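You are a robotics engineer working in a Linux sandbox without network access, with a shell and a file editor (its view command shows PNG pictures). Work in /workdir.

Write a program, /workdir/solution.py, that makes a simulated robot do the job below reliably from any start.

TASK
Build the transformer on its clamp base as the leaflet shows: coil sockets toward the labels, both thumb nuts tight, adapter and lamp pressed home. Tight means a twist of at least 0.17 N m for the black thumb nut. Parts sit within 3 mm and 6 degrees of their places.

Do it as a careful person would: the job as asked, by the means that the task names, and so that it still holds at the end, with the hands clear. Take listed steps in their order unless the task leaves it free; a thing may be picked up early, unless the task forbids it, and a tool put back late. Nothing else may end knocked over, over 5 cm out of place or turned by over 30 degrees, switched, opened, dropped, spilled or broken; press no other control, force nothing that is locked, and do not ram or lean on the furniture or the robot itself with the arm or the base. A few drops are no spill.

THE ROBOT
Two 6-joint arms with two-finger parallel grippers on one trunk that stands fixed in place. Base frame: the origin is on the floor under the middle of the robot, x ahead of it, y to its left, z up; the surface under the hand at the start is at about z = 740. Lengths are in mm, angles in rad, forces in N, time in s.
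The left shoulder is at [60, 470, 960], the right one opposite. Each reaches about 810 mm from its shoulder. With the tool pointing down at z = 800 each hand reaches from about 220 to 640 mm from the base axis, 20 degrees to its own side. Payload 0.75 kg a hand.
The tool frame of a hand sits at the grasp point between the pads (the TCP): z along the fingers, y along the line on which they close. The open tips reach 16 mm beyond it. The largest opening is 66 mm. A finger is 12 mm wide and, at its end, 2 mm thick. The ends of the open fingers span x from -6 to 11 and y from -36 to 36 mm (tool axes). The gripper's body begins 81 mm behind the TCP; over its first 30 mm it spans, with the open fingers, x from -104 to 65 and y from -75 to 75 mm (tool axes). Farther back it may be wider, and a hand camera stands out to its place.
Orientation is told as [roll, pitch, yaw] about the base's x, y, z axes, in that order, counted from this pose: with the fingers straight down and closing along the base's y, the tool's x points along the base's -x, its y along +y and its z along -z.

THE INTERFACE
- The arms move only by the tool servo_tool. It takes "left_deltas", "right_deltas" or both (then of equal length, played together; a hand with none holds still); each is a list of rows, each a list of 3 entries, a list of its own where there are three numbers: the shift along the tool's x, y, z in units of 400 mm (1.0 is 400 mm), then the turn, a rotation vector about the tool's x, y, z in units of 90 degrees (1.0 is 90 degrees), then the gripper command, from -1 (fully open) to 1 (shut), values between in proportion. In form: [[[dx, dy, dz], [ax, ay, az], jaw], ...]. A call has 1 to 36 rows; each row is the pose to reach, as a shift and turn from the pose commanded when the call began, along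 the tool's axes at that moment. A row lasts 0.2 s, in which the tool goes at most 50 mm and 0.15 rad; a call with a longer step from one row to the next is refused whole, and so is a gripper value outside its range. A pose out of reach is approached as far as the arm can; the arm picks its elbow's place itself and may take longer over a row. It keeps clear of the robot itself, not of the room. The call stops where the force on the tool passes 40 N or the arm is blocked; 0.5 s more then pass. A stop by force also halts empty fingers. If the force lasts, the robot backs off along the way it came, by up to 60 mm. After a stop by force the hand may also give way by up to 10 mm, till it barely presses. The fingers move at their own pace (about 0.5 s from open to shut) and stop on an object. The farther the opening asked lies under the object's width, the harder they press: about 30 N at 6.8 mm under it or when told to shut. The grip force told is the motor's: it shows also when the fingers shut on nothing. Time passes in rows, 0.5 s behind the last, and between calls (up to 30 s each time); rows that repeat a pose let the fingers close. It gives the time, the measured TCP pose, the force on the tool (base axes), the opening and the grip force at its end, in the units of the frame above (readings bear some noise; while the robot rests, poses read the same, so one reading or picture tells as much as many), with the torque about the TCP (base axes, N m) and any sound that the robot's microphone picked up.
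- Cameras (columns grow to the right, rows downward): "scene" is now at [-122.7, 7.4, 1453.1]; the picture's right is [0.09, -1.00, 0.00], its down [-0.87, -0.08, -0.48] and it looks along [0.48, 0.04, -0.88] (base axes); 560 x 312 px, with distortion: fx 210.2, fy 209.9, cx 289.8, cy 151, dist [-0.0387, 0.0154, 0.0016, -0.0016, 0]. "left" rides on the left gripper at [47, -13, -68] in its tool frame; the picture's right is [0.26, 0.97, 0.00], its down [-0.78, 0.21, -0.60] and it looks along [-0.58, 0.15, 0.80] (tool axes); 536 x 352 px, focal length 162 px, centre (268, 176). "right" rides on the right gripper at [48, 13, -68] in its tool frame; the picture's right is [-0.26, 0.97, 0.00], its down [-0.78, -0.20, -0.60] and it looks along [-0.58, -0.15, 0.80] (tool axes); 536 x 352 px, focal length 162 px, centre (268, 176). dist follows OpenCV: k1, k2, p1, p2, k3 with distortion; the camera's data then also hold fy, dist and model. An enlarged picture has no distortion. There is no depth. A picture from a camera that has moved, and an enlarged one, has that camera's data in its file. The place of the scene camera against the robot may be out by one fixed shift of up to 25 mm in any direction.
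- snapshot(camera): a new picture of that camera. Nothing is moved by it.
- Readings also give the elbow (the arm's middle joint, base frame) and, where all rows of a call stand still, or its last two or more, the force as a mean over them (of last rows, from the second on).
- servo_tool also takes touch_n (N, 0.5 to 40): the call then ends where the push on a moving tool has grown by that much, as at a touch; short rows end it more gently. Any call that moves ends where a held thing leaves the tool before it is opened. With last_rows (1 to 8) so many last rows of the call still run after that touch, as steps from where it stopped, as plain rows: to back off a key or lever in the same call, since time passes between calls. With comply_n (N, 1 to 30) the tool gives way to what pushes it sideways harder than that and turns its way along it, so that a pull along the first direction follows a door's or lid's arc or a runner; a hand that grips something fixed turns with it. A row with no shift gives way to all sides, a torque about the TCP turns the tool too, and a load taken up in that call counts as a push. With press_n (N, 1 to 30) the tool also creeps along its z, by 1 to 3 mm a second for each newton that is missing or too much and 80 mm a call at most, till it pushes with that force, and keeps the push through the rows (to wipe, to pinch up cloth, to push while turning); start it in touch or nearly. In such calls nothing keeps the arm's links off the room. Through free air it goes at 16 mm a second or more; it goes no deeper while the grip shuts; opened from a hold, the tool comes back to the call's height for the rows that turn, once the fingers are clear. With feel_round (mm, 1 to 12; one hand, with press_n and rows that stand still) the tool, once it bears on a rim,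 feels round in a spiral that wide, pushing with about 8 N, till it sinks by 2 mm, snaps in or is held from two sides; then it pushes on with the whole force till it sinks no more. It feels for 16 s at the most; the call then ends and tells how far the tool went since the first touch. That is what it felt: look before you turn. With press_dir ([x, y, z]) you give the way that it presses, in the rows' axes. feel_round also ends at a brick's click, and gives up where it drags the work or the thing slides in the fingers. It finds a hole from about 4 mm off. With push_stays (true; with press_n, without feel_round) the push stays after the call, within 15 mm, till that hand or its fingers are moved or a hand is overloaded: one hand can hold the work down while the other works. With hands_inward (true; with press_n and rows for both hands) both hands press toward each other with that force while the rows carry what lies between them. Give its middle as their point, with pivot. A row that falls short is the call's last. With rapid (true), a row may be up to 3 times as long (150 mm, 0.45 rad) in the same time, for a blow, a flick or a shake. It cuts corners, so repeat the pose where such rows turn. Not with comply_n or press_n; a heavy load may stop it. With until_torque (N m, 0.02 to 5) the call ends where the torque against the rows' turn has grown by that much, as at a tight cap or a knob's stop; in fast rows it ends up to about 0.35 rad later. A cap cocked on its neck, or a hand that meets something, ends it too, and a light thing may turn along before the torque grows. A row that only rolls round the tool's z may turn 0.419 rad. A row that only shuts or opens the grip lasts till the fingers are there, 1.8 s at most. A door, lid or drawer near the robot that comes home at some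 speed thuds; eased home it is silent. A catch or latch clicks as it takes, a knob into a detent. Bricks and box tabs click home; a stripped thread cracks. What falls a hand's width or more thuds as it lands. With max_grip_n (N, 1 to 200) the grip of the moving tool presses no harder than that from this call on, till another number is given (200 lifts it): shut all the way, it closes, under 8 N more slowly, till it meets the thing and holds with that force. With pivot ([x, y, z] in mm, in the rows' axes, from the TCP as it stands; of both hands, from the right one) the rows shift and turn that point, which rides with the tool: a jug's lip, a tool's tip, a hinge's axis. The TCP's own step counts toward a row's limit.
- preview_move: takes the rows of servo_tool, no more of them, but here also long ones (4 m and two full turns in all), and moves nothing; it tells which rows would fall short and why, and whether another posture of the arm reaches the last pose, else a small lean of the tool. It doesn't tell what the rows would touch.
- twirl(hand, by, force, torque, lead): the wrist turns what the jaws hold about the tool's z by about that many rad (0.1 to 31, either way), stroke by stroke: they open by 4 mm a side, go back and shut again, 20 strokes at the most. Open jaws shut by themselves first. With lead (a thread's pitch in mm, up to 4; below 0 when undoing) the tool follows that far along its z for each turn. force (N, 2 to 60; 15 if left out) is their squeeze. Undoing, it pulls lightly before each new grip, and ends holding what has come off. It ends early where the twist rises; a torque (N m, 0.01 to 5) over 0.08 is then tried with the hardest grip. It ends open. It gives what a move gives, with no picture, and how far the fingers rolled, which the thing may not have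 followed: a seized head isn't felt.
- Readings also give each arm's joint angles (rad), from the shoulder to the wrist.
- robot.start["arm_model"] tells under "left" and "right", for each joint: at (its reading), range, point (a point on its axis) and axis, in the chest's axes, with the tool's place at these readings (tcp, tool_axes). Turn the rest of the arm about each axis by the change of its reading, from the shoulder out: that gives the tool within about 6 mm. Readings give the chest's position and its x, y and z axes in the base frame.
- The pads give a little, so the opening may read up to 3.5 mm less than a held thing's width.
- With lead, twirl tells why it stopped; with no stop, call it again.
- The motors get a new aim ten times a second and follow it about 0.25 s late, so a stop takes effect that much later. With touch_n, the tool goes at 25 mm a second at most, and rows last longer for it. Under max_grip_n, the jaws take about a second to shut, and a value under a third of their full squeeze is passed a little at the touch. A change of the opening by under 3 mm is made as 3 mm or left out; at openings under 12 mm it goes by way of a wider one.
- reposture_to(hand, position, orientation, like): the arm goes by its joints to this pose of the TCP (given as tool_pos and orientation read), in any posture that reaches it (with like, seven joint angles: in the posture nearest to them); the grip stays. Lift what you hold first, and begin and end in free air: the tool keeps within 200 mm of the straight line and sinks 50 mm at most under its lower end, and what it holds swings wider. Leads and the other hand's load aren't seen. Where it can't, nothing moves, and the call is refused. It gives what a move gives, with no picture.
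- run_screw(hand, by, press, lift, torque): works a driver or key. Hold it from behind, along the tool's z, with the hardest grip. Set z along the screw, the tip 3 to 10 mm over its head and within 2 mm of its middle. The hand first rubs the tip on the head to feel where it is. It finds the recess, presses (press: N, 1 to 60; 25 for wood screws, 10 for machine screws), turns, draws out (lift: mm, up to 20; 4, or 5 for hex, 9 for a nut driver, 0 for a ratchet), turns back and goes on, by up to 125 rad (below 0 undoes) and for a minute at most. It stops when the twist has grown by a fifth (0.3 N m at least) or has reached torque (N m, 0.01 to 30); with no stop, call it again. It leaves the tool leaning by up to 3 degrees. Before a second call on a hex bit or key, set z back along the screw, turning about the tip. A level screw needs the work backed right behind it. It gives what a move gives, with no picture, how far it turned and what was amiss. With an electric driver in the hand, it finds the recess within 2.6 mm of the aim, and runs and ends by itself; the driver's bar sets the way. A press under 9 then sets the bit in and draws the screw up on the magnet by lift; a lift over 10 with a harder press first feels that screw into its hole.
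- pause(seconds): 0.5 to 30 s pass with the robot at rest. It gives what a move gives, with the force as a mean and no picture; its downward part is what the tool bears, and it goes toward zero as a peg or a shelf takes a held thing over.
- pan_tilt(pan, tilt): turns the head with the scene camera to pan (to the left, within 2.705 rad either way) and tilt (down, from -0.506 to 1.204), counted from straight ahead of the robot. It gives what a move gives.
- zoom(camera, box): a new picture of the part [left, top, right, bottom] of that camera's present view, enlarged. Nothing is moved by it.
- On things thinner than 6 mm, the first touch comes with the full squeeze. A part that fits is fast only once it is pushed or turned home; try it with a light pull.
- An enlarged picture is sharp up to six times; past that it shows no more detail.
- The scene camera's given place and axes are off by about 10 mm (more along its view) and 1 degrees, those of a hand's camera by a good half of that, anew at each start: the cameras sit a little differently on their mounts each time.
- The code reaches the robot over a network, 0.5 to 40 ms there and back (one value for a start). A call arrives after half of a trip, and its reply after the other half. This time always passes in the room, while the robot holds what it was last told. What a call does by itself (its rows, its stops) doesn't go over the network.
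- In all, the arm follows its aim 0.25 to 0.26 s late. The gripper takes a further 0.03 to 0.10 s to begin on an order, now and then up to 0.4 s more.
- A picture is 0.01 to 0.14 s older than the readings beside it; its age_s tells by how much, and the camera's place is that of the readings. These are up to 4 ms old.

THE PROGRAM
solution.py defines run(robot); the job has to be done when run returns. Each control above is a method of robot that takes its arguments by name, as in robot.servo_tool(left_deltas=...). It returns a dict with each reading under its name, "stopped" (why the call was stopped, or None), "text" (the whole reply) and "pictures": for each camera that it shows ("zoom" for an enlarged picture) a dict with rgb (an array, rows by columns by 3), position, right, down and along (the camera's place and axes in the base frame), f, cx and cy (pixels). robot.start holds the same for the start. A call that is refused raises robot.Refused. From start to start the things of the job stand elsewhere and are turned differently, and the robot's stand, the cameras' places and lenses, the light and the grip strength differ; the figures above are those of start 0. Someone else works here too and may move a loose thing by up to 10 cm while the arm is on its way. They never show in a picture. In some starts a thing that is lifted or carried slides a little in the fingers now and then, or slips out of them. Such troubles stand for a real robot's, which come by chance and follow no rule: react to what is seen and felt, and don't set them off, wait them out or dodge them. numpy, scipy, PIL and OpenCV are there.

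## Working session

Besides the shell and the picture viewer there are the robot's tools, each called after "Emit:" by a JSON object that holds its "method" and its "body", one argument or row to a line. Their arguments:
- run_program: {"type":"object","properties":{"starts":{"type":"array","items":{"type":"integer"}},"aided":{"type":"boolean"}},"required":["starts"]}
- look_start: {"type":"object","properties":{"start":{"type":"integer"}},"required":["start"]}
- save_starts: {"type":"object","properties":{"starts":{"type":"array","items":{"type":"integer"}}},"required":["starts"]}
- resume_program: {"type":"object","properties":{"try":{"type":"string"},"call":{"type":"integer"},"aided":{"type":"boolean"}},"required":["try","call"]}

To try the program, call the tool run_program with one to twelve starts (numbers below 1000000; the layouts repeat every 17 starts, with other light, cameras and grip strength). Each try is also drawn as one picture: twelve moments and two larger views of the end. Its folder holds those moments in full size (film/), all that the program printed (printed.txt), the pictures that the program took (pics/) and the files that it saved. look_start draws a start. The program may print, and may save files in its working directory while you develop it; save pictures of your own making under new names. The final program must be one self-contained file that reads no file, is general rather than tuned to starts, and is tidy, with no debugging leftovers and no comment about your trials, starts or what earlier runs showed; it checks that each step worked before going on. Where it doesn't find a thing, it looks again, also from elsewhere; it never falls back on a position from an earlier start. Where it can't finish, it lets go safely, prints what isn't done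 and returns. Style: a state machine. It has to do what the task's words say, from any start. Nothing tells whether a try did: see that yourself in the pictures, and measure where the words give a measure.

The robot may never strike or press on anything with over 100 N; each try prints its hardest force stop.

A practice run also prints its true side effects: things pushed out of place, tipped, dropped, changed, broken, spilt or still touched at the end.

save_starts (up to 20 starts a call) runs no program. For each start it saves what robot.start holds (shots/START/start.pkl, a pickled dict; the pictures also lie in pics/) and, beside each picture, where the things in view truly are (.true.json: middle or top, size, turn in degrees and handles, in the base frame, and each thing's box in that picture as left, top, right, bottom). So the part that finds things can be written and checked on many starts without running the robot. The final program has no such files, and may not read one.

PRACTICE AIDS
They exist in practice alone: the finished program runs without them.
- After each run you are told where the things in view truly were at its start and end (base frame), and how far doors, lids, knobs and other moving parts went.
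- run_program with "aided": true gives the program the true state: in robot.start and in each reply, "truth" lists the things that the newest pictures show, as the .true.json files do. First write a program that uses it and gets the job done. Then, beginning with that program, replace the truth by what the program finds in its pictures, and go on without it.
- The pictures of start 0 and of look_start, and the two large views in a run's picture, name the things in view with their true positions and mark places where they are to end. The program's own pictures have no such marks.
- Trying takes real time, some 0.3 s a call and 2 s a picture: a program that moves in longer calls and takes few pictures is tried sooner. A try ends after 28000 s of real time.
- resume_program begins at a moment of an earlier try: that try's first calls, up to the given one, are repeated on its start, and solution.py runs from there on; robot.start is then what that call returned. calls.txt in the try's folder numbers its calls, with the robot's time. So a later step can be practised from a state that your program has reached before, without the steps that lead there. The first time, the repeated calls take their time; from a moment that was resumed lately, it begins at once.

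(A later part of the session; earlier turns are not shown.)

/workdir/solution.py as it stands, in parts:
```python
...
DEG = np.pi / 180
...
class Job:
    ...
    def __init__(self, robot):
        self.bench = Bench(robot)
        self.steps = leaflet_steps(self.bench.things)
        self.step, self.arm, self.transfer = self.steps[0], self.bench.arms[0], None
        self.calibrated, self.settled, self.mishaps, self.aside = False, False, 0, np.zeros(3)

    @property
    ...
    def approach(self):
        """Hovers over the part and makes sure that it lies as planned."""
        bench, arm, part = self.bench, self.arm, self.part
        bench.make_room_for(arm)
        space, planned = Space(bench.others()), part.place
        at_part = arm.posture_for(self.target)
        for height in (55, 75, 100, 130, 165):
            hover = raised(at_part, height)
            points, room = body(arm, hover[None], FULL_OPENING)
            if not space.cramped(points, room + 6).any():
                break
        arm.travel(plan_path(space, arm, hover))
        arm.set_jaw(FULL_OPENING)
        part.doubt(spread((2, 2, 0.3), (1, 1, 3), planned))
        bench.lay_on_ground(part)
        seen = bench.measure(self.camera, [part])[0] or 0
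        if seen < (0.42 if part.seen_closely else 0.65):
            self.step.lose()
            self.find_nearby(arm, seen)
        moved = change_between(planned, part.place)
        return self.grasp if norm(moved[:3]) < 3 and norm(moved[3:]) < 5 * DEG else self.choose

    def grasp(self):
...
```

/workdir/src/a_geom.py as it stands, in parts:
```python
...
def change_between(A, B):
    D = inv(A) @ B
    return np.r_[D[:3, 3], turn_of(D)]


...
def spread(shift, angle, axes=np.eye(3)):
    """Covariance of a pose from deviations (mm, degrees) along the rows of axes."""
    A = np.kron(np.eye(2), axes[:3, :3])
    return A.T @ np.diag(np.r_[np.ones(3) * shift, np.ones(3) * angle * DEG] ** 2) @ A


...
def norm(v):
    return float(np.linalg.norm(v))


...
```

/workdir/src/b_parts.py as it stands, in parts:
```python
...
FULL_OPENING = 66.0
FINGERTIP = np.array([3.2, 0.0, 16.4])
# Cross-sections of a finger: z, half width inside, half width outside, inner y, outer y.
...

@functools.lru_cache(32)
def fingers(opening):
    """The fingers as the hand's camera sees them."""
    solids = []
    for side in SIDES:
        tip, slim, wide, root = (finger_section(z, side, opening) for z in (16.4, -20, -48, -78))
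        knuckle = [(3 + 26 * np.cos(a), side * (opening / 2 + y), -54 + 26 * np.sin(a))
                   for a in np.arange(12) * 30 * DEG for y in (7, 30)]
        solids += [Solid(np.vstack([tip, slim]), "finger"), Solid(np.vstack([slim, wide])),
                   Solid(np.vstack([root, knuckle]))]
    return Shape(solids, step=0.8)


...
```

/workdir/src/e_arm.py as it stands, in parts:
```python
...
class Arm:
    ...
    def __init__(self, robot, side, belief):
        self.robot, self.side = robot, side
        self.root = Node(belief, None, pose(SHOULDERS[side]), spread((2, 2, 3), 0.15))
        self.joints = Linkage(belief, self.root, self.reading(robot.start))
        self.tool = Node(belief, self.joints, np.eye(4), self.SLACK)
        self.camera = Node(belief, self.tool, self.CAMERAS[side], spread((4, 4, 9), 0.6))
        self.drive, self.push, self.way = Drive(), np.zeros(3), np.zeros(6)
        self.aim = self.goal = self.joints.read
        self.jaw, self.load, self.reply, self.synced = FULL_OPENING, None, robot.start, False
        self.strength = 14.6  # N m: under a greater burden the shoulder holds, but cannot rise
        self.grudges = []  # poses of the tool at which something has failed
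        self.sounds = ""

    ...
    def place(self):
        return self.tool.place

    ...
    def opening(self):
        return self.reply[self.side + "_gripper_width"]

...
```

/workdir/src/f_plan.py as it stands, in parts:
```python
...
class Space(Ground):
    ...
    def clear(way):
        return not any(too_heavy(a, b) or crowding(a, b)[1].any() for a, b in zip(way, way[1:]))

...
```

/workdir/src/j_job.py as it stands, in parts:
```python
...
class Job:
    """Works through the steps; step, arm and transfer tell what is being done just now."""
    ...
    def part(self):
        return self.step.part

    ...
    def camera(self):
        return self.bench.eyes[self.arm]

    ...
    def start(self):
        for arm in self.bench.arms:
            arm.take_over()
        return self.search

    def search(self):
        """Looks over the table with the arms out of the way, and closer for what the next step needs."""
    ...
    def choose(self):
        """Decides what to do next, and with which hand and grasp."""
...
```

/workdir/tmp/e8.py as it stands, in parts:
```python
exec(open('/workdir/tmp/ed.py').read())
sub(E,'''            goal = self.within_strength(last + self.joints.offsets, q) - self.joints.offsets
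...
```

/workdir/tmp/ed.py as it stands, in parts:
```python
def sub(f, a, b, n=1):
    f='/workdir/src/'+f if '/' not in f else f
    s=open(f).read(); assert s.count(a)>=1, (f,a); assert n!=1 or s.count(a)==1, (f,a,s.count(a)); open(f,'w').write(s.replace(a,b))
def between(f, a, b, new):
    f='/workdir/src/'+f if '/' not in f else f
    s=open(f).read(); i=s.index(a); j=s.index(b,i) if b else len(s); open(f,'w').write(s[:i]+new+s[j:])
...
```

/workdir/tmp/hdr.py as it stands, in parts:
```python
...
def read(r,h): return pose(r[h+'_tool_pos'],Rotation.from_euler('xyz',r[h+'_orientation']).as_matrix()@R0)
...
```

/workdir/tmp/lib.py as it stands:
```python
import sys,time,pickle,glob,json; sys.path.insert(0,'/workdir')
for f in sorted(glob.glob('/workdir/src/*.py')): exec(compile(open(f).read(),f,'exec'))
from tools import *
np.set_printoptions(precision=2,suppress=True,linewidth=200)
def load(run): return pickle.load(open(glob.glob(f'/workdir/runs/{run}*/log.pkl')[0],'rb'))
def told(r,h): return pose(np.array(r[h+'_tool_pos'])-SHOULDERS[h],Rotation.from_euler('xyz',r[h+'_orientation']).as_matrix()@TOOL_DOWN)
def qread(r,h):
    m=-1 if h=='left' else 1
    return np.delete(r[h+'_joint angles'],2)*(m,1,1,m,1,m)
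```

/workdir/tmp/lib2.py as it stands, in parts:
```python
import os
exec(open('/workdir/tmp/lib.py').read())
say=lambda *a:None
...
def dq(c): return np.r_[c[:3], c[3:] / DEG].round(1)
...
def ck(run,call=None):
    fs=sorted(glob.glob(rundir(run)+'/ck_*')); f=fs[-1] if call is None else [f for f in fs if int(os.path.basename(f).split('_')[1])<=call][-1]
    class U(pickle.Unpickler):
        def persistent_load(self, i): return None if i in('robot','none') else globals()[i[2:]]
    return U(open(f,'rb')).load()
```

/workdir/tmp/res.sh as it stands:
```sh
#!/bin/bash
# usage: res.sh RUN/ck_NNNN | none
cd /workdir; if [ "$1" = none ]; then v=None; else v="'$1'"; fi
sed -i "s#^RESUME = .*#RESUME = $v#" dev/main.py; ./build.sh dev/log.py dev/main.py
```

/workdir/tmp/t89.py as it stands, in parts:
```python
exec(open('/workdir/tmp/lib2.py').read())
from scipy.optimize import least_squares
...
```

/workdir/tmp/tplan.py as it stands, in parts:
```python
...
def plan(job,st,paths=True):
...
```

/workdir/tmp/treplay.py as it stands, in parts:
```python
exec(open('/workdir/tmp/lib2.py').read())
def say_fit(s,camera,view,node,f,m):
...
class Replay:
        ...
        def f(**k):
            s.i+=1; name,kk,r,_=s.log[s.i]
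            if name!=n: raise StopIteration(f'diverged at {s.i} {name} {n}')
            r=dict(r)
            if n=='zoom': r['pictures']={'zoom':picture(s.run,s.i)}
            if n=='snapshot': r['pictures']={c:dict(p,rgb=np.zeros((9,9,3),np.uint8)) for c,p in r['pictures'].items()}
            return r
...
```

```bash
cd /workdir; ls runs/060_start155/ | head -30 | tr '\n' ' '; cat tmp/t44.py; ls; cat dev/*.py 2>/dev/null | head -120; sed -n 260,429p src/f_plan.py
```

```text
calls.txt ck_0002_search.pkl ck_0040_choose.pkl ck_0050_choose.pkl ck_0065_align.pkl ck_0123_choose.pkl ck_0146_choose.pkl ck_0162_align.pkl ck_0189_choose.pkl ck_0205_align.pkl ck_0233_choose.pkl ck_0248_align.pkl ck_0279_choose.pkl ck_0294_align.pkl ck_0321_choose.pkl ck_0327_choose.pkl ck_0330_choose.pkl ck_0346_align.pkl ck_0367_run_down.pkl ck_0454_tighten.pkl ck_0484_choose.pkl ck_0491_choose.pkl ck_0505_align.pkl ck_0526_run_down.pkl ck_0622_tighten.pkl ck_0660_choose.pkl ck_0677_align.pkl ck_0695_press.pkl ck_0716_choose.pkl ck_0732_align.pkl __name__='x'
exec(open('/workdir/tmp/treplay.py').read())
def say(*a): print(*a)
def resume(run,call):
    job=ck(run,call); rb=Replay(run); rb.i=call; b=job.bench
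    for o in [b,b.head,*b.arms,*b.eyes.values()]: o.robot=rb
    return job
if len(sys.argv)>1:
  for a in sys.argv[1:]:
    run,call=a.split(':'); job=resume(run,int(call)); t0=time.time()
    try: print(job.search())
    except (StopIteration,Setback) as e: print(e)
    print(job.part.name,job.part.known,pq(job.part.place),round(time.time()-t0))
__pycache__
build.sh
cases
dev
exp
final.sh
keep
pics
runs
shots
solution.py
src
start0
tmp
tools.py
def run(robot):
    rb = begin(robot)
    try:
        job = restore(glob.glob('/workdir/runs/030_start2/ck_0051*')[0]); arm = job.arm
        for a in job.bench.arms: a.strength, a.sounds = 99, ''
        job.bench.rise(arm, 150)
        for q6 in (2.8, 1.57, 0, -1.57):
            q = np.array([-0.15, 0.5, 1.0, 0, 2.15, q6]); arm.travel([q]); say('reach', q6, arm.posture, arm.reply['text'][:150].replace('\n', ' '))
        for q2, q3 in ((0.9, 0.7), (1.05, 0.88), (1.05, 0.8), (1.05, 0.72), (1.05, 0.64), (1.05, 0.55), (1.05, 0.72), (1.05, 0.8), (1.05, 0.88)):
            q[[1, 2]] = q2, q3; arm.strength = 99
            try:
                if not arm.synced: arm.take_over()
                arm.travel([q]); a = arm.joints.read.copy()
                arm.follow([q - (0, d, 0, 0, 0, 0) for d in (0.015, 0.03, 0.045, 0.06)], free=False, dwell=2)
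                say('try', q2, q3, burden(a, 5.8).round(2), 'rose', (a[1] - arm.joints.read[1]).round(3), 'F', arm.reply['left_ft_force'], arm.opening)
            except Setback as e:
                say('try', q2, q3, burden(arm.joints.read, 5.8).round(2), arm.joints.read, e)
                if 'left the tool' in str(e): break
    except Exception:
        say('CRASH', traceback.format_exc()); raise
    finally:
        rb.save()


# ---- dev only ----
import pickle, time, os, traceback, sys, glob
np.set_printoptions(precision=2, suppress=True, linewidth=200)
KIND_NAMES = {id(v): k for k, v in list(globals().items()) if isinstance(v, Kind)}
class Log:
    def __init__(s, robot):
        s.r = robot; s.start = robot.start; s.Refused = robot.Refused; s.log = [('start', {}, s.slim(robot.start), 0)]; s.tag = None
        s.truth = {}; s.clock = 0; s.take(robot.start); s.offset = 0; s.out = open('trace.txt', 'w'); s.t0 = time.time()
    def take(s, r):
        s.clock = r.get('clock', s.clock)
        if r.get('truth'):
            s.last_truth = r['truth']
            for n in {t['name'] for t in r['truth']}: s.truth[n] = [t for t in r['truth'] if t['name'] == n]
    def slim(s, r):
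        r = dict(r); r['pictures'] = {c: {k: v for k, v in p.items() if k != 'rgb'} for c, p in r.get('pictures', {}).items()}; return r
    def __getattr__(s, n):
        if n in ('last_truth',): raise AttributeError(n)
        def f(**k):
            t = time.time(); r = getattr(s.r, n)(**k); s.log.append((n, dict(k, tag=s.tag), s.slim(r), time.time() - t)); s.take(r); return r
        return f
    @property
    def calls(s): return len(s.log) - 1 + s.offset
    def save(s): pickle.dump(s.log, open('log.pkl', 'wb')); s.out.flush()
RB = None
def say(*a):
    print(f'[{RB.calls} {RB.clock:.0f}s]', *a, file=RB.out, flush=True)
def checkpoint(obj, name):
    class P(pickle.Pickler):
        def persistent_id(self, o):
            if o is RB: return 'robot'
            if isinstance(o, Kind): return 'g:' + KIND_NAMES[id(o)]
            if isinstance(o, type) and globals().get(o.__name__) is o: return 'g:' + o.__name__
            if isinstance(o, (View, Space)): return 'none'
    P(open(f'ck_{RB.calls:04d}_{name}.pkl', 'wb'), 2).dump(obj)
def restore(path):
    class U(pickle.Unpickler):
        def persistent_load(self, i): return RB if i == 'robot' else None if i == 'none' else globals()[i[2:]]
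    RB.offset = int(os.path.basename(path).split('_')[1]); return U(open(path, 'rb')).load()
def pq(T): return np.r_[T[:3, 3], turn_of(T) / DEG].round(1)
def dq(c): return np.r_[c[:3], c[3:] / DEG].round(1)
def overlay(view, fits, name):
    im = np.clip(view.rgb, 0, 255).astype(np.uint8)[..., ::-1]
    k = 1.5 if im.shape[1] < 700 else 1
    im = cv2.resize(cv2.LUT(im, (255 * (np.arange(256) / 255) ** .8).astype(np.uint8)), None, fx=k, fy=k, interpolation=cv2.INTER_CUBIC)
    for f in fits:
        if not hasattr(f, 'edge'): continue
        for p, w in zip(view.project(apply(f.T, f.edge.local)), f.weight):
            x, y = ((p + .5) * k - .5).round().astype(int)
            cv2.rectangle(im, (x, y), (x + 1, y + 1), (0, 255, 0) if w > .5 else (255, 0, 255), -1)
    cv2.putText(im, name, (4, 14), 0, 0.5, (0, 255, 255), 1)
    os.makedirs('fits', exist_ok=True); cv2.imwrite(f'fits/{name}.jpg', im, [cv2.IMWRITE_JPEG_QUALITY, 88])
def say_fit(s, camera, view, node, f, m):
    if not hasattr(view, 'fits'): view.fits = []; view.name = f'{RB.calls:04d}_{camera.name}'
    bl = [(next((KIND_NAMES[id(k)] for k in globals().values() if isinstance(k, Kind) and k.shape is sh), None) or ('HAND_BODY' if sh is HAND_BODY else 'LIMB' if sh is LIMB else 2 * float(sh.corners[0, 1] * -1 - .33)), T, m) for sh, T, m in f.blockers]
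    if hasattr(node, 'kind') and view.size[0] < 700:
        os.makedirs('fits', exist_ok=True); pickle.dump(dict(call=RB.calls - RB.offset, cam=camera.name, gain=camera.gain, kind=KIND_NAMES[id(node.kind)], T=f.expected, cov=f.covariance, blockers=bl, found=f.T, support=f.support, held=isinstance(node.parent, Node) and not isinstance(node.parent, Thing)), open(f'fits/{view.name}_{len(view.fits)}.pkl', 'wb'))
    view.fits.append(f); overlay(view, view.fits, view.name)
    c = f.change; R = node.place[:3, :3]
    ok = f.count >= 15 and f.support >= (0.3 if m < 30 else 0.5)
    say(f'   fit {camera.name[0]} {getattr(node, "name", "fingers")}', ('ok' if m < 30 else 'JUMP') if ok else 'NO' if f.in_plain_view else 'hid', f'n{f.count:.0f} s{f.support:.2f} v{f.visible:.2f} m{m:.0f}', dq(np.r_[R @ c[:3], R @ c[3:]]))
def begin(robot):
    global RB
    RB = Log(robot); return RB
RESUME = None
MAX_CALLS = 2600
TRUE_NAMES = {'core': 'horseshoe core', 'yoke': 'iron yoke', 'bar': 'clamp bar', 'blue coil': 'blue coil', 'red coil': 'red coil', 'thumb nut': 'black thumb nut', 'adapter': 'coax adapter', 'lamp': 'white lamp module'}
def truth_off(job):
    """true offset of the part's middle from its seat, in the base's axes"""
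    try:
        b = RB.truth['clamp base'][0]; B = pose(np.r_[b['centre'][:2], 749], rot_z(b['yaw'] * DEG))
        seat = job.step.seat; h = job.step.holder
        for s in job.steps[::-1]:
            if s.part is h: seat = s.seat @ seat; h = s.holder
        want = apply(seat, job.part.shape.middle)
        t = min(RB.truth[TRUE_NAMES[job.part.name]], key=lambda t: norm(apply(inv(B), t['centre']) - want))
        return f"T{(apply(inv(B), t['centre']) - want).round(0)} y{t['yaw'] - b['yaw']:.0f} t{t['tilt']}"
    except Exception as e:
        return ''
def run(robot):
    rb = begin(robot)
    try:
        if RESUME:
            job = restore(glob.glob('/workdir/runs/' + RESUME + '*')[0]); state = getattr(job, job.state)
        else:
            job = Job(rb); state = job.start
        while state and rb.calls < MAX_CALLS:
            job.state = state.__name__; say('==', job.state, f'({time.time() - rb.t0:.0f})')
            if job.state in ('choose', 'align', 'search', 'run_down', 'tighten', 'press'): checkpoint(job, job.state)
            try:
                state = state()
            except (Setback, robot.Refused) as e:
                say('SETBACK', job.part.name, e); state = job.after_setback(state, e)
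    except Exception:
        say('CRASH', traceback.format_exc()); raise
    finally:
        rb.save()


grasps_of = functools.lru_cache(Grasps)


def hold_costs(space, arms, kind, places, play, lift, wanted=None):
    """Costs, for each place, of each pair of an arm and a grasp."""
    grasps = grasps_of(kind)
    usable = [grasps.usable(T[2, :3]) for T in places]
    at = np.concatenate([np.full(len(index), k) for k, (index, _) in enumerate(usable)])
    index, own = (np.concatenate(column) for column in zip(*usable))
    costs = np.full((len(places), len(arms), len(grasps.tool)), np.inf, np.float32)
    for (a, arm), width in itertools.product(enumerate(arms), set(grasps.width)):
        some = (grasps.width[index] == width) & (True if wanted is None else wanted[a, index])
        T = np.asarray(places)[at[some]] @ grasps.tool[index[some]]
        costs[at[some], a, index[some]] = own[some] + posture_costs(space, arm, T, kind.weight, width + play, lift)
    return costs


def nearest_twin(kind, R, to):
    """The turn R or one that looks the same, whichever tips the part least from the turn to."""
    return max((R @ twin for twin in kind.twins), key=lambda other: other[2] @ to[2] + 0.01 * np.trace(other.T @ to))


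def tipping(kind, R, rests):
    """The least turn, along the part's own axes, that tips it from the turn R into one of the rests."""
    up = max((rest[2] @ twin for rest in rests for twin in kind.twins), key=lambda up: up @ R[2])
    return unit(np.cross(up, R[2])) * np.arccos(np.clip(up @ R[2], -1, 1))


def resting_places(space, kind, turns):
    """Poses in which the part can be set down on free patches of the board."""
    free = (np.abs(space.heights - BOARD_TOP) < 0.3).astype(np.uint8)
    room = cv2.distanceTransform(free, cv2.DIST_L2, 3)[::5, ::5]
    cells = np.stack(np.indices(room.shape), -1) * 5 + space.CORNER
    farthest = np.max([np.linalg.norm(cells - shoulder[:2], axis=2) for shoulder in SHOULDERS.values()], 0)
    merit = np.where(room > 12, np.minimum(room, 45) - farthest / 6, -np.inf)
    places = []
    for _ in range(14):
        if not np.isfinite(merit.max()):
            break
        spot = cells[np.unravel_index(merit.argmax(), merit.shape)]
        merit[np.linalg.norm(cells - spot, axis=2) < 22 + len(places) / len(turns) / 3] = -np.inf
        for R, yaw in itertools.product(turns, np.arange(18) * 20 * DEG):
            R = rot_z(yaw) @ R
            T = pose(np.r_[spot - (R @ kind.shape.middle)[:2], BOARD_TOP - (kind.skin @ R[2]).min()], R)
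            skin = apply(T, kind.skin)
            footprint = skin * (1, 1, 0) + (BOARD_TOP + 7) * UP
            if space.under(skin).min() > BOARD_TOP - 1 and not space.cramped(footprint, 6).any():
                places.append(T)
    return places


@dataclasses.dataclass
class Transfer:
    """One pick and place: who takes the part how, and whether to its seat or to a resting place.

    The fingers close on the part's point along its axis. It is width wide if they meet it squarely,
    and span wide as they come; they come with the opening."""

    arm: Arm
    grasp: np.ndarray
    point: np.ndarray
    axis: np.ndarray
    width: float
    span: float
    opening: float
    to_seat: bool = False
    rest: np.ndarray = None


def cheapest(costs):
    return np.unravel_index(costs.argmin(), costs.shape)


@functools.lru_cache
def surface(kind):
    ends = zip(kind.shape.corners.min(0), kind.shape.corners.max(0))
    grid = np.stack(np.meshgrid(*(np.linspace(a, b, int((b - a) / 2) + 1) for a, b in ends)), -1).reshape(-1, 3)
    return grid[np.abs(kind.shape.gap(grid) + 0.7) < 1.2]


def pinched(kind, tool, width):
    """From where to where along the tool's y a part lies between the fingers, if both get a hold on it."""
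    x, y, z = (apply(inv(tool), surface(kind)) - FINGERTIP).T
    between = (z < 0) & (np.abs(x) < 5 - 0.36 * z) & (np.abs(y) < 0.7 * width + 4)
    y, z = y[between], z[between]
    if len(y) and np.ptp(y) > width - 2 and max(z[y < y.min() + 2].min(), z[y > y.max() - 2].min()) < -4:
        return y.min(), y.max()
    return np.nan, np.nan


def plan_removal(space, arms, part, count=50000):
    """A transfer that only takes the part elsewhere, if need be by a skew or shallow grasp."""
    kind, up, random = part.kind, part.place[2, :3], np.random.default_rng(0)
    grips = [*kind.grips, *kind.poor_grips]
    picks = random.choice([i for i, grip in enumerate(grips) if abs(grip[1] @ up) < 0.85], count)
    point, axis, width, cost = (np.array(column, float)[picks] for column in zip(*grips))
    axis, depth = axis * random.choice(SIDES, (count, 1)), random.uniform(-2, 7, count)
    y = unit(axis + random.normal(size=(count, 3)) * random.choice((0, 0.2, 0.3, 0.4), (count, 1)))
    x = unit(np.cross(y, random.normal(-up, 0.8, (count, 3))))
    z, skew = np.cross(x, y), np.arccos(np.minimum((y * axis).sum(1), 1))
    tools = np.tile(np.eye(4), (count, 1, 1))
    tools[:, :3] = np.stack([x, y, z, point - FINGERTIP[0] * x + (depth - FINGERTIP[2])[:, None] * z], -1)
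    cost += (1 + cost) * ((skew / (20 * DEG)) ** 2 + (7 - depth) / 7) + insecurity(kind, tools, point, up)
    proper, options = np.flatnonzero((skew < 36 * DEG) & (z @ up < -0.3)), []
    for arm, nominal in itertools.product(arms, set(width)):
        index = proper[width[proper] == nominal]
        index = index[np.isfinite(strain(arm.posture_for(part.place @ tools[index])))][:3000]
        rough = posture_costs(space, arm, part.place @ tools[index], kind.weight, nominal + RELEASE_PLAY, 40)
        rough += cost[index]
        index = index[np.argsort(rough)[:min(np.isfinite(rough).sum(), 300)]]
        low, high = np.reshape([pinched(kind, tools[i], nominal) for i in index], (-1, 2)).T
        centred, span = tools[index], np.maximum(high - low, nominal)
        centred[:, :3, 3] += y[index] * (low + high)[:, None] / 2
        openings = 2 * np.ceil((span + RELEASE_PLAY) / 2)
        for opening in set(openings[openings <= FULL_OPENING]):
            some = np.flatnonzero(openings == opening)
            totals = cost[index[some]] + (3 * (span[some] / nominal - 1)) ** 2
            totals += posture_costs(space, arm, part.place @ centred[some], kind.weight, opening, 40)
            options += [(total, Transfer(arm, centred[k], point[i], axis[i], nominal, span[k], opening))
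                        for total, k, i in zip(totals, some, index[some]) if np.isfinite(total)]
    options.sort(key=lambda option: option[0])
    return next((option for _, option in options if hand_fits(kind, option.grasp, option.opening, up)), None)


def plan_transfer(space, arms, step):
    """The first transfer of the cheapest chain that brings the step's part to its seat."""
    kind, now, regrasp = step.part.kind, step.part.place, 2.5
    grasps = grasps_of(kind)
    taking = hold_costs(space, arms, kind, [now], GRASP_PLAY, 40)[0]
    if np.isinf(taking.min()):
        return None
    goals = [step.goal @ pose(rotation=twin) for twin in kind.twins]
    ending = hold_costs(space, arms, kind, goals, RELEASE_PLAY, step.depth + 14)
    to_go = (ending + np.array([step.awkwardness(goal @ grasps.tool) for goal in goals])[:, None]).min(0)
    a, g = cheapest(taking + to_go)
    best = taking[a, g] + to_go[a, g]
    direct = grasps.transfer(arms[a], g) if np.isfinite(best) else None
    if best <= taking.min() + to_go.min() + regrasp:
        return direct

    turns = [nearest_twin(kind, R, now[:3, :3]) for R in kind.rests]
    nearest = max(range(len(turns)), key=lambda k: turns[k][2] @ now[2, :3])
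    for chosen, wanted in (([turns[k] for k in {0, nearest}], np.isfinite(taking) | np.isfinite(to_go)), (turns, None)):
        places = resting_places(space, kind, chosen)
        if not places:
            continue
        holding = hold_costs(space, arms, kind, places, GRASP_PLAY, 40, wanted)
        onward = to_go
        for _ in range(1 if wanted is not None else 3):
            from_place = (holding + onward).min((1, 2)) + regrasp
            setting_down = holding + from_place[:, None, None]
            onward = np.minimum(to_go, setting_down.min(0))
        total = taking + setting_down
        p, a, g = cheapest(total)
        if total[p, a, g] < best:
            return grasps.transfer(arms[a], g, places[p])
        if direct:
            break
    return direct


def upright_pose(arm, centre):
    """The hand with its fingertips just past a point, as upright as the reach allows, and not rolled."""
    out = unit((centre - arm.root.place[:3, 3]) * (1, 1, 0))
    leans, y = np.arange(0, 30, 0.25) * DEG, np.cross(UP, out)
    axes = np.outer(np.sin(leans), out) - np.outer(np.cos(leans), UP)
    poses = np.array([pose(centre - 15.4 * z, np.c_[np.cross(y, z), y, z]) for z in axes])
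    return poses[np.argmin((leans / (15 * DEG)) ** 2 + 4 * ramp(arm.posture_for(poses)[:, 2], 0.85, 0.3) ** 2)]
```

```bash
cd /workdir; python - <<'EOF'
exec(open('/workdir/tmp/ed.py').read())
between(B,"FINGERTIP = np.array([3.2","@functools.lru_cache(32)",'''FINGERTIP = np.array([2.7, 0.0, 16.4])
# Cross-sections of a finger: z, least and greatest x, inner and outer y from half the opening.
FINGER_SECTIONS = np.array([(16.4, -2.15, 7.5, 0.3, 2.5), (-48, -24.3, 20.95, 6.15, 29.3), (-78, -24, 27, 6.4, 30)])


def finger_section(z, side, opening):
    low, high, near, far = (np.interp(-z, -FINGER_SECTIONS[:, 0], column) for column in FINGER_SECTIONS.T[1:])
    return np.array([(x, side * (opening / 2 + y), z) for x, y in ((low, near), (high, near), (high, far), (low, far))])


''')
sub(B,'''    """The fingers as the hand's camera sees them."""
    solids = []''','''    """The fingers as the hand's camera sees them, which is a little closer together than the opening reads."""
    solids = []''')
sub(B,"(finger_section(z, side, opening) for z in (16.4, -20, -48, -78))","(finger_section(z, side, opening - 1.3) for z in (16.4, -20, -48, -78))")
sub(E,"spread((4, 4, 9), 0.6)","spread((3.5, 3.5, 7.5), 0.45)")
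EOF
sed -n 138,168p src/b_parts.py; cat tmp/ed.py
cat > tmp/t91.py <<'EOF'
import sys
runs=sys.argv[1:]; sys.argv=sys.argv[:1]
__name__='x'
exec(open('/workdir/tmp/treplay.py').read())
recs=[]
def say_fit(s,camera,view,node,f,m): recs.append((camera.name,getattr(node,'name','fingers'),f.support,m))
for run in sorted(sum((glob.glob(f'/workdir/runs/{r}*') for r in runs),[])):
    run=os.path.basename(run); recs.clear(); rb=Replay(run); job=Job(rb)
    try: job.start(); job.search()
    except StopIteration as e: print(e)
    b=job.bench; t=[t['centre'] for t in rb.log[0][2]['truth'] if t['name']=='clamp base'][0]
    print(run,'base err',(b.base.place[:2,3]-t[:2]).round(1),*[f"| {s[0]} fing s{min([r[2] for r in recs if r[:2]==(s,'fingers')]+[1]):.2f} m{max([r[3] for r in recs if r[:2]==(s,'fingers')]+[0]):.0f} other m{max([r[3] for r in recs if r[0]==s and r[1]!='fingers']+[0]):.0f} sum {sum([r[3] for r in recs if r[0]==s]):.0f}" for s in ('left','right')],flush=True)
EOF
(OMP_NUM_THREADS=1 python tmp/t91.py 060 > tmp/new91.txt 2>&1 &) ; sed 's#/workdir/src/#/workdir/keep/src_060/#' tmp/lib.py > tmp/lib_old.py; sed 's#tmp/lib.py#tmp/lib_old.py#' tmp/lib2.py > tmp/lib2_old.py; sed 's#tmp/lib2.py#tmp/lib2_old.py#' tmp/treplay.py > tmp/treplay_old.py; sed 's#tmp/treplay.py#tmp/treplay_old.py#' tmp/t91.py > tmp/t91_old.py; OMP_NUM_THREADS=1 python tmp/t91_old.py 060; sleep 15; echo; cat tmp/new91.txt
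```

```text
# ---------------------------------------------------------------------------
# The hand, in tool axes
# ---------------------------------------------------------------------------

FULL_OPENING = 66.0
FINGERTIP = np.array([2.7, 0.0, 16.4])
# Cross-sections of a finger: z, least and greatest x, inner and outer y from half the opening.
FINGER_SECTIONS = np.array([(16.4, -2.15, 7.5, 0.3, 2.5), (-48, -24.3, 20.95, 6.15, 29.3), (-78, -24, 27, 6.4, 30)])


def finger_section(z, side, opening):
    low, high, near, far = (np.interp(-z, -FINGER_SECTIONS[:, 0], column) for column in FINGER_SECTIONS.T[1:])
    return np.array([(x, side * (opening / 2 + y), z) for x, y in ((low, near), (high, near), (high, far), (low, far))])


@functools.lru_cache(32)
def fingers(opening):
    """The fingers as the hand's camera sees them, which is a little closer together than the opening reads."""
    solids = []
    for side in SIDES:
        tip, slim, wide, root = (finger_section(z, side, opening - 1.3) for z in (16.4, -20, -48, -78))
        knuckle = [(3 + 26 * np.cos(a), side * (opening / 2 + y), -54 + 26 * np.sin(a))
                   for a in np.arange(12) * 30 * DEG for y in (7, 30)]
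        solids += [Solid(np.vstack([tip, slim]), "finger"), Solid(np.vstack([slim, wide])),
                   Solid(np.vstack([root, knuckle]))]
    return Shape(solids, step=0.8)


HAND_BODY = Shape([box((-17, 31), (-76, 76), (-101, -77)), box((-41, 35), (-35, 35), (-220, -101)),
                   box((-116, -41), (-21, 21), (-141, -99)), box((31, 64), (-26, 26), (-101, -66))])
def sub(f, a, b, n=1):
    f='/workdir/src/'+f if '/' not in f else f
    s=open(f).read(); assert s.count(a)>=1, (f,a); assert n!=1 or s.count(a)==1, (f,a,s.count(a)); open(f,'w').write(s.replace(a,b))
def between(f, a, b, new):
    f='/workdir/src/'+f if '/' not in f else f
    s=open(f).read(); i=s.index(a); j=s.index(b,i) if b else len(s); open(f,'w').write(s[:i]+new+s[j:])
A,B,C,D,E,F,G,H,I,J='a_geom.py b_parts.py c_vision.py d_belief.py e_arm.py f_plan.py g_eyes.py h_search.py i_bench.py j_job.py'.split()
060_start147 base err [-0.1 -1.2] | l fing s0.52 m9 other m7 sum 45 | r fing s0.51 m4 other m6 sum 29
060_start148 base err [ 2.3 -3.6] | l fing s0.53 m7 other m6 sum 45 | r fing s0.49 m8 other m8 sum 39
060_start149 base err [3.2 2.6] | l fing s0.49 m15 other m22 sum 98 | r fing s0.49 m3 other m11 sum 48
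060_start150 base err [0.4 2.1] | l fing s0.44 m27 other m104 sum 223 | r fing s0.54 m6 other m14 sum 58
060_start151 base err [ 3.3 -1.2] | l fing s0.56 m2 other m8 sum 26 | r fing s0.66 m3 other m12 sum 66
060_start152 base err [ 0.4 -2.8] | l fing s0.67 m5 other m6 sum 30 | r fing s0.65 m5 other m5 sum 38
060_start154 base err [ 2.7 -0.8] | l fing s0.56 m5 other m7 sum 28 | r fing s0.68 m6 other m9 sum 42
060_start155 base err [5.5 2.2] | l fing s0.52 m6 other m8 sum 37 | r fing s0.67 m5 other m13 sum 62
060_start163 base err [2. 3.] | l fing s0.67 m5 other m4 sum 29 | r fing s0.71 m7 other m8 sum 25
060_start169 base err [ 0.5 -2.3] | l fing s0.49 m13 other m10 sum 59 | r fing s0.61 m8 other m9 sum 41
060_start171 base err [ 1.7 -1. ] | l fing s0.54 m4 other m5 sum 31 | r fing s0.51 m4 other m9 sum 50
060_start172 base err [5.7 3.2] | l fing s0.53 m5 other m5 sum 31 | r fing s0.62 m4 other m11 sum 52

060_start147 base err [ 2.  -1.4] | l fing s0.76 m5 other m5 sum 27 | r fing s0.81 m6 other m6 sum 35
060_start148 base err [ 4.9 -3.7] | l fing s0.74 m1 other m5 sum 26 | r fing s0.75 m5 other m8 sum 38
060_start149 base err [5.7 2.2] | l fing s0.75 m3 other m7 sum 32 | r fing s0.77 m3 other m12 sum 52
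060_start150 base err [ 4.9 -0.7] | l fing s0.79 m6 other m6 sum 32 | r fing s0.78 m2 other m6 sum 34
060_start151 base err [ 5.2 -0.5] | l fing s0.76 m3 other m7 sum 26 | r fing s0.76 m2 other m13 sum 56
060_start152 base err [ 2.4 -2.7] | l fing s0.77 m3 other m6 sum 26 | r fing s0.75 m2 other m6 sum 32
060_start154 base err [ 4.  -0.4] | l fing s0.80 m4 other m8 sum 29 | r fing s0.72 m7 other m11 sum 47
060_start155 base err [8.  2.9] | l fing s0.79 m5 other m7 sum 27 | r fing s0.76 m2 other m8 sum 42
060_start163 base err [4.1 3.8] | l fing s0.76 m3 other m5 sum 28 | r fing s0.80 m10 other m8 sum 29
060_start169 base err [ 3.  -2.5] | l fing s0.76 m6 other m5 sum 30 | r fing s0.73 m5 other m7 sum 33
060_start171 base err [ 4.1 -0.3] | l fing s0.83 m2 other m4 sum 26 | r fing s0.79 m3 other m9 sum 38
060_start172 base err [7.5 3.4] | l fing s0.81 m5 other m4 sum 24 | r fing s0.78 m2 other m10 sum 49
```

```bash
cd /workdir; cat > tmp/t92.py <<'EOF'
import sys
which=sys.argv[1]; runs=sys.argv[2:]; sys.argv=sys.argv[:1]
exec(open('/workdir/tmp/lib2%s.py'%('_old' if which=='old' else '')).read())
out={}
for d in sorted(sum((glob.glob(f'/workdir/runs/{r}*') for r in runs),[])):
    run=os.path.basename(d); last=None
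    for f in sorted(glob.glob(d+'/ck_*_choose.pkl'))[:24]:
        call=int(os.path.basename(f).split('_')[1]); job=ck(run,call)
        if last is not None and call-last<12: continue
        last=call
        try: st=job.choose()
        except Exception as e: print(run,call,e); continue
        t=job.transfer
        out[run,call]=(job.part.name,st.__name__)+((t.arm.side,t.to_seat,t.rest is None,t.grasp) if st==job.approach else ())
    pickle.dump(out,open(f'/workdir/tmp/plans_{which}.pkl','wb'))
EOF
(OMP_NUM_THREADS=1 timeout 560 python tmp/t92.py old 059 060 &  OMP_NUM_THREADS=1 timeout 560 python tmp/t92.py new 059 060; wait)
cat > tmp/t93.py <<'EOF'
exec(open('/workdir/tmp/lib2.py').read())
a=pickle.load(open('/workdir/tmp/plans_old.pkl','rb')); b=pickle.load(open('/workdir/tmp/plans_new.pkl','rb'))
n=s=0
for k in a:
    if k not in b: continue
    n+=1
    if a[k][:5]!=b[k][:5]: print(k,a[k][:5],b[k][:5])
    elif len(a[k])>5:
        c=dq(change_between(a[k][5],b[k][5]))
        if norm(c[3:])>16 : s+=1; print('   ',k,a[k][0],c)
print(n,s)
EOF
python tmp/t93.py
```

```text
    ('059_start136', 292) bar [  4.6   0.   -0.3  11.8   0.  179.6]
    ('059_start137', 259) bar [  5.9   0.    0.    0.    0.  180. ]
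    ('059_start138', 405) bar [  5.9   0.    0.    0.    0.  180. ]
    ('059_start139', 72) core [  5.9   0.    0.    0.    0.  180. ]
    ('059_start139', 302) thumb nut [  5.9  -0.    0.    0.    0.  180. ]
    ('059_start139', 691) lamp [  5.9   0.    0.    0.    0.  180. ]
    ('059_start140', 40) core [  3.2   0.   -0.4  23.5   0.  178.5]
('059_start140', 345) ('thumb nut', 'approach', 'right', False, False) ('thumb nut', 'approach', 'right', True, True)
    ('059_start144', 40) core [  7.1  70.    0.4   0.  -37.5   0. ]
    ('059_start144', 254) bar [  4.6   0.   -0.3  11.8   0.  179.6]
    ('059_start144', 296) thumb nut [-0.7  4.1 -1.5 17.3  1.2 20.2]
    ('059_start144', 664) adapter [   7.2    0.     0.4   11.8   -0.  -179.6]
    ('059_start145', 187) red coil [  5.9   0.    0.    0.    0.  180. ]
    ('059_start145', 337) thumb nut [  5.9   0.    0.    0.    0.  180. ]
    ('059_start145', 356) thumb nut [  0.9   1.4   0.   -0.   -0.  -30. ]
    ('059_start146', 780) lamp [  6.    0.7  -4.1   0.1  -1.4 172.9]
('059_start146', 813) ('lamp', 'approach', 'right', False, False) ('lamp', 'approach', 'left', False, False)
('059_start146', 840) ('lamp', 'approach', 'right', False, False) ('lamp', 'approach', 'left', False, False)
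    ('060_start147', 712) adapter [   8.4    0.     1.    23.5   -0.  -178.5]
    ('060_start148', 40) core [  4.5  70.   -0.3   0.  -22.5   0. ]
    ('060_start148', 112) blue coil [  4.5   2.6  -0.2  -0.  -11.8  90.2]
    ('060_start149', 235) bar [  4.6   0.   -0.3  11.8   0.  179.6]
('060_start149', 277) ('thumb nut', 'approach', 'right', False, False) ('thumb nut', 'approach', 'right', True, True)
    ('060_start151', 335) thumb nut [  3.   -2.7  -0.2  10.1  10.7 152.5]
    ('060_start151', 499) thumb nut [  1.2   2.6   0.2   7.8  -0.  -29. ]
    ('060_start151', 691) adapter [  5.9   0.    0.    0.    0.  180. ]
    ('060_start154', 196) yoke [  16.9    2.   -14.8  -35.6   -0.1 -174.6]
    ('060_start154', 269) bar [  5.9   0.    0.    0.    0.  180. ]
    ('060_start154', 331) thumb nut [  5.9   0.    0.    0.    0.  180. ]
('060_start154', 728) ('lamp', 'approach', 'right', True, True) ('lamp', 'approach', 'right', False, False)
    ('060_start155', 279) bar [  5.9   0.    0.    0.    0.  180. ]
    ('060_start163', 796) lamp [  6.1   0.7  -4.1  -0.1  -1.4 172.9]
    ('060_start171', 178) yoke [  8.   -1.8  -1.3 -12.3  -0.3 163.7]
('060_start171', 697) ('lamp', 'approach', 'right', True, True) ('lamp', 'approach', 'right', False, False)
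309 28
```

```bash
cd /workdir; python - <<'EOF'
exec(open('/workdir/tmp/ed.py').read())
sub(J,'''        moved = change_between(planned, part.place)
        return self.grasp if norm(moved[:3]) < 3 and norm(moved[3:]) < 5 * DEG else self.choose
''','''        moved = change_between(planned, part.place) / (1 + self.replans // 2)
        as_planned = norm(moved[:3]) < 3 and norm(moved[3:]) < 5 * DEG
        self.replans = 0 if as_planned else self.replans + 1
        return self.grasp if as_planned else self.choose
''')
sub(J,'''        self.calibrated, self.settled, self.mishaps, self.aside = False, False, 0, np.zeros(3)
''','''        self.calibrated, self.settled = False, False
        self.mishaps, self.replans, self.aside = 0, 0, np.zeros(3)
''')
sub(J,'''"""Hovers over the part and makes sure that it lies as planned."""''','''"""Hovers over the part and makes sure that it lies as planned, less strictly after each new plan."""''')
EOF
tmp/res.sh none; grep -n "^RESUME" solution.py; cat tmp/t71.py tmp/t83.py | head -70; python tmp/t71.py 060; python tmp/t83.py 060
```

```text
2859 solution.py
2827:RESUME = None
exec(open('/workdir/tmp/lib2.py').read())
import sys,re
for d in sorted(sum([glob.glob(f'/workdir/runs/{p}*') for p in sys.argv[1:]],[])):
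    run=os.path.basename(d); log=load(run); T={}
    tr=open(d+'/trace.txt').read()
    ev=[(int(m.group(1)),m.group(2)) for m in re.finditer(r'\[(\d+) \d+s\] (bar (?:left|right) at|thumb nut (?:left|right) at|adapter (?:left|right) at|lamp (?:left|right) at)',tr)]
    marks={}
    for c,n in ev: marks.setdefault(n.split()[0],c)
    marks['end']=len(log)-1
    hist={}
    for i,l in enumerate(log):
        for t in l[2].get('truth') or []: T[t['name']]=t
        for k,c in marks.items():
            if c==i:
                b=T['clamp base']; R=rot_z(b['yaw']*DEG)
                hist[k]=((np.array(T['iron yoke']['centre'])-b['centre'])@R)[:2].round(0)+0.0
    print(run,' '.join(f'{k[:3]} {v[0]:.0f},{v[1]:.0f}' for k,v in hist.items()))
exec(open('/workdir/tmp/lib2.py').read())
import sys,re
rows={}
for d in sorted(sum([glob.glob(f'/workdir/runs/{p}*') for p in sys.argv[1:]],[])):
    run=os.path.basename(d); log=load(run); T={}
    tr=open(d+'/trace.txt').read()
    if 'settled' not in tr: continue
    ev=[(int(m.group(1)),m.group(2)) for m in re.finditer(r'\[(\d+) \d+s\] (bar (?:left|right) at|thumb nut (?:left|right) at|adapter (?:left|right) at|lamp (?:left|right) at|== settle)',tr)]
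    marks={}
    for c,n in ev: marks.setdefault(n.split()[0],c)
    marks['end']=len(log)-1
    for i,l in enumerate(log):
        for t in l[2].get('truth') or []: T[t['name']]=t
        for k,c in marks.items():
            if c==i:
                b=T['clamp base']; R=rot_z(b['yaw']*DEG)
                rows.setdefault(k,[]).append(np.r_[[((np.array(T[n]['centre'])-b['centre'])@R)[:2] for n in ('iron yoke','horseshoe core','clamp bar','blue coil','red coil')]].ravel())
np.set_printoptions(precision=2,suppress=True,linewidth=200)
for k,v in rows.items():
    v=np.array(v); print(k[:5].ljust(6),len(v),v.mean(0),'sd',v.std(0)[:6])
print(T['iron yoke'])
060_start147 bar 1,-1 thu 1,-1 ada 1,-1 lam 0,-2 end 1,0
060_start148 bar 1,0 thu 1,0 ada 1,1 lam 1,1 end 1,1
060_start149 bar 0,0 thu 0,0 ada 0,1 lam 0,1 end 0,1
060_start150 end -116,153
060_start151 bar 0,0 thu 0,0 ada 1,0 lam 1,0 end 1,0
060_start152 bar 0,0 thu 0,0 ada 0,0 lam 0,0 end 0,0
060_start154 bar 0,0 thu 0,0 ada 0,-1 lam 0,0 end -1,1
060_start155 bar 0,0 thu 0,0 ada 0,1 lam 0,0 end 0,2
060_start163 bar 1,0 thu 1,0 ada 1,0 lam 0,-2 end 0,-1
060_start169 bar 0,-1 thu 1,-2 ada 1,-2 lam 0,-3 end 1,-2
060_start171 bar 1,0 thu 1,0 ada 1,1 lam 1,1 end 1,1
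060_start172 bar 0,1 thu 0,1 ada 1,0 lam 1,0 end 0,1
bar    11 [   0.36   -0.09    0.      0.09 -195.     77.    -35.    -12.     35.18  -12.27] sd [0.48 0.51 0.   0.29 0.   0.  ]
thumb  11 [  0.45  -0.18   0.     0.09   0.27   0.18 -35.   -12.    35.18 -12.27] sd [0.5  0.72 0.   0.29 0.62 0.39]
adapt  11 [  0.64   0.     0.36   0.09   0.27  -0.18 -34.8  -12.06  35.38 -12.31] sd [0.48 0.95 0.48 0.29 0.75 0.57]
lamp   11 [  0.37  -0.36   0.27  -0.18   0.18  -0.09 -34.98 -13.06  35.2  -12.76] sd [0.48 1.3  0.44 0.57 0.57 0.51]
==     11 [  0.18  -0.09  -0.09  -0.09   0.09  -0.09 -35.16 -12.78  35.39 -12.58] sd [0.57 1.38 0.29 0.51 0.67 0.67]
end    11 [  0.37   0.36  -0.09   0.27   0.09  -0.09 -35.16 -12.78  35.39 -12.31] sd [0.64 1.07 0.29 0.45 0.67 0.67]
{'name': 'iron yoke', 'centre': [496.0, 20.0, 843.0], 'size': [90.0, 20.0, 20.0], 'yaw': 90.0, 'tilt': 0, 'foot_top_z': [833.0, 853.0]}
```

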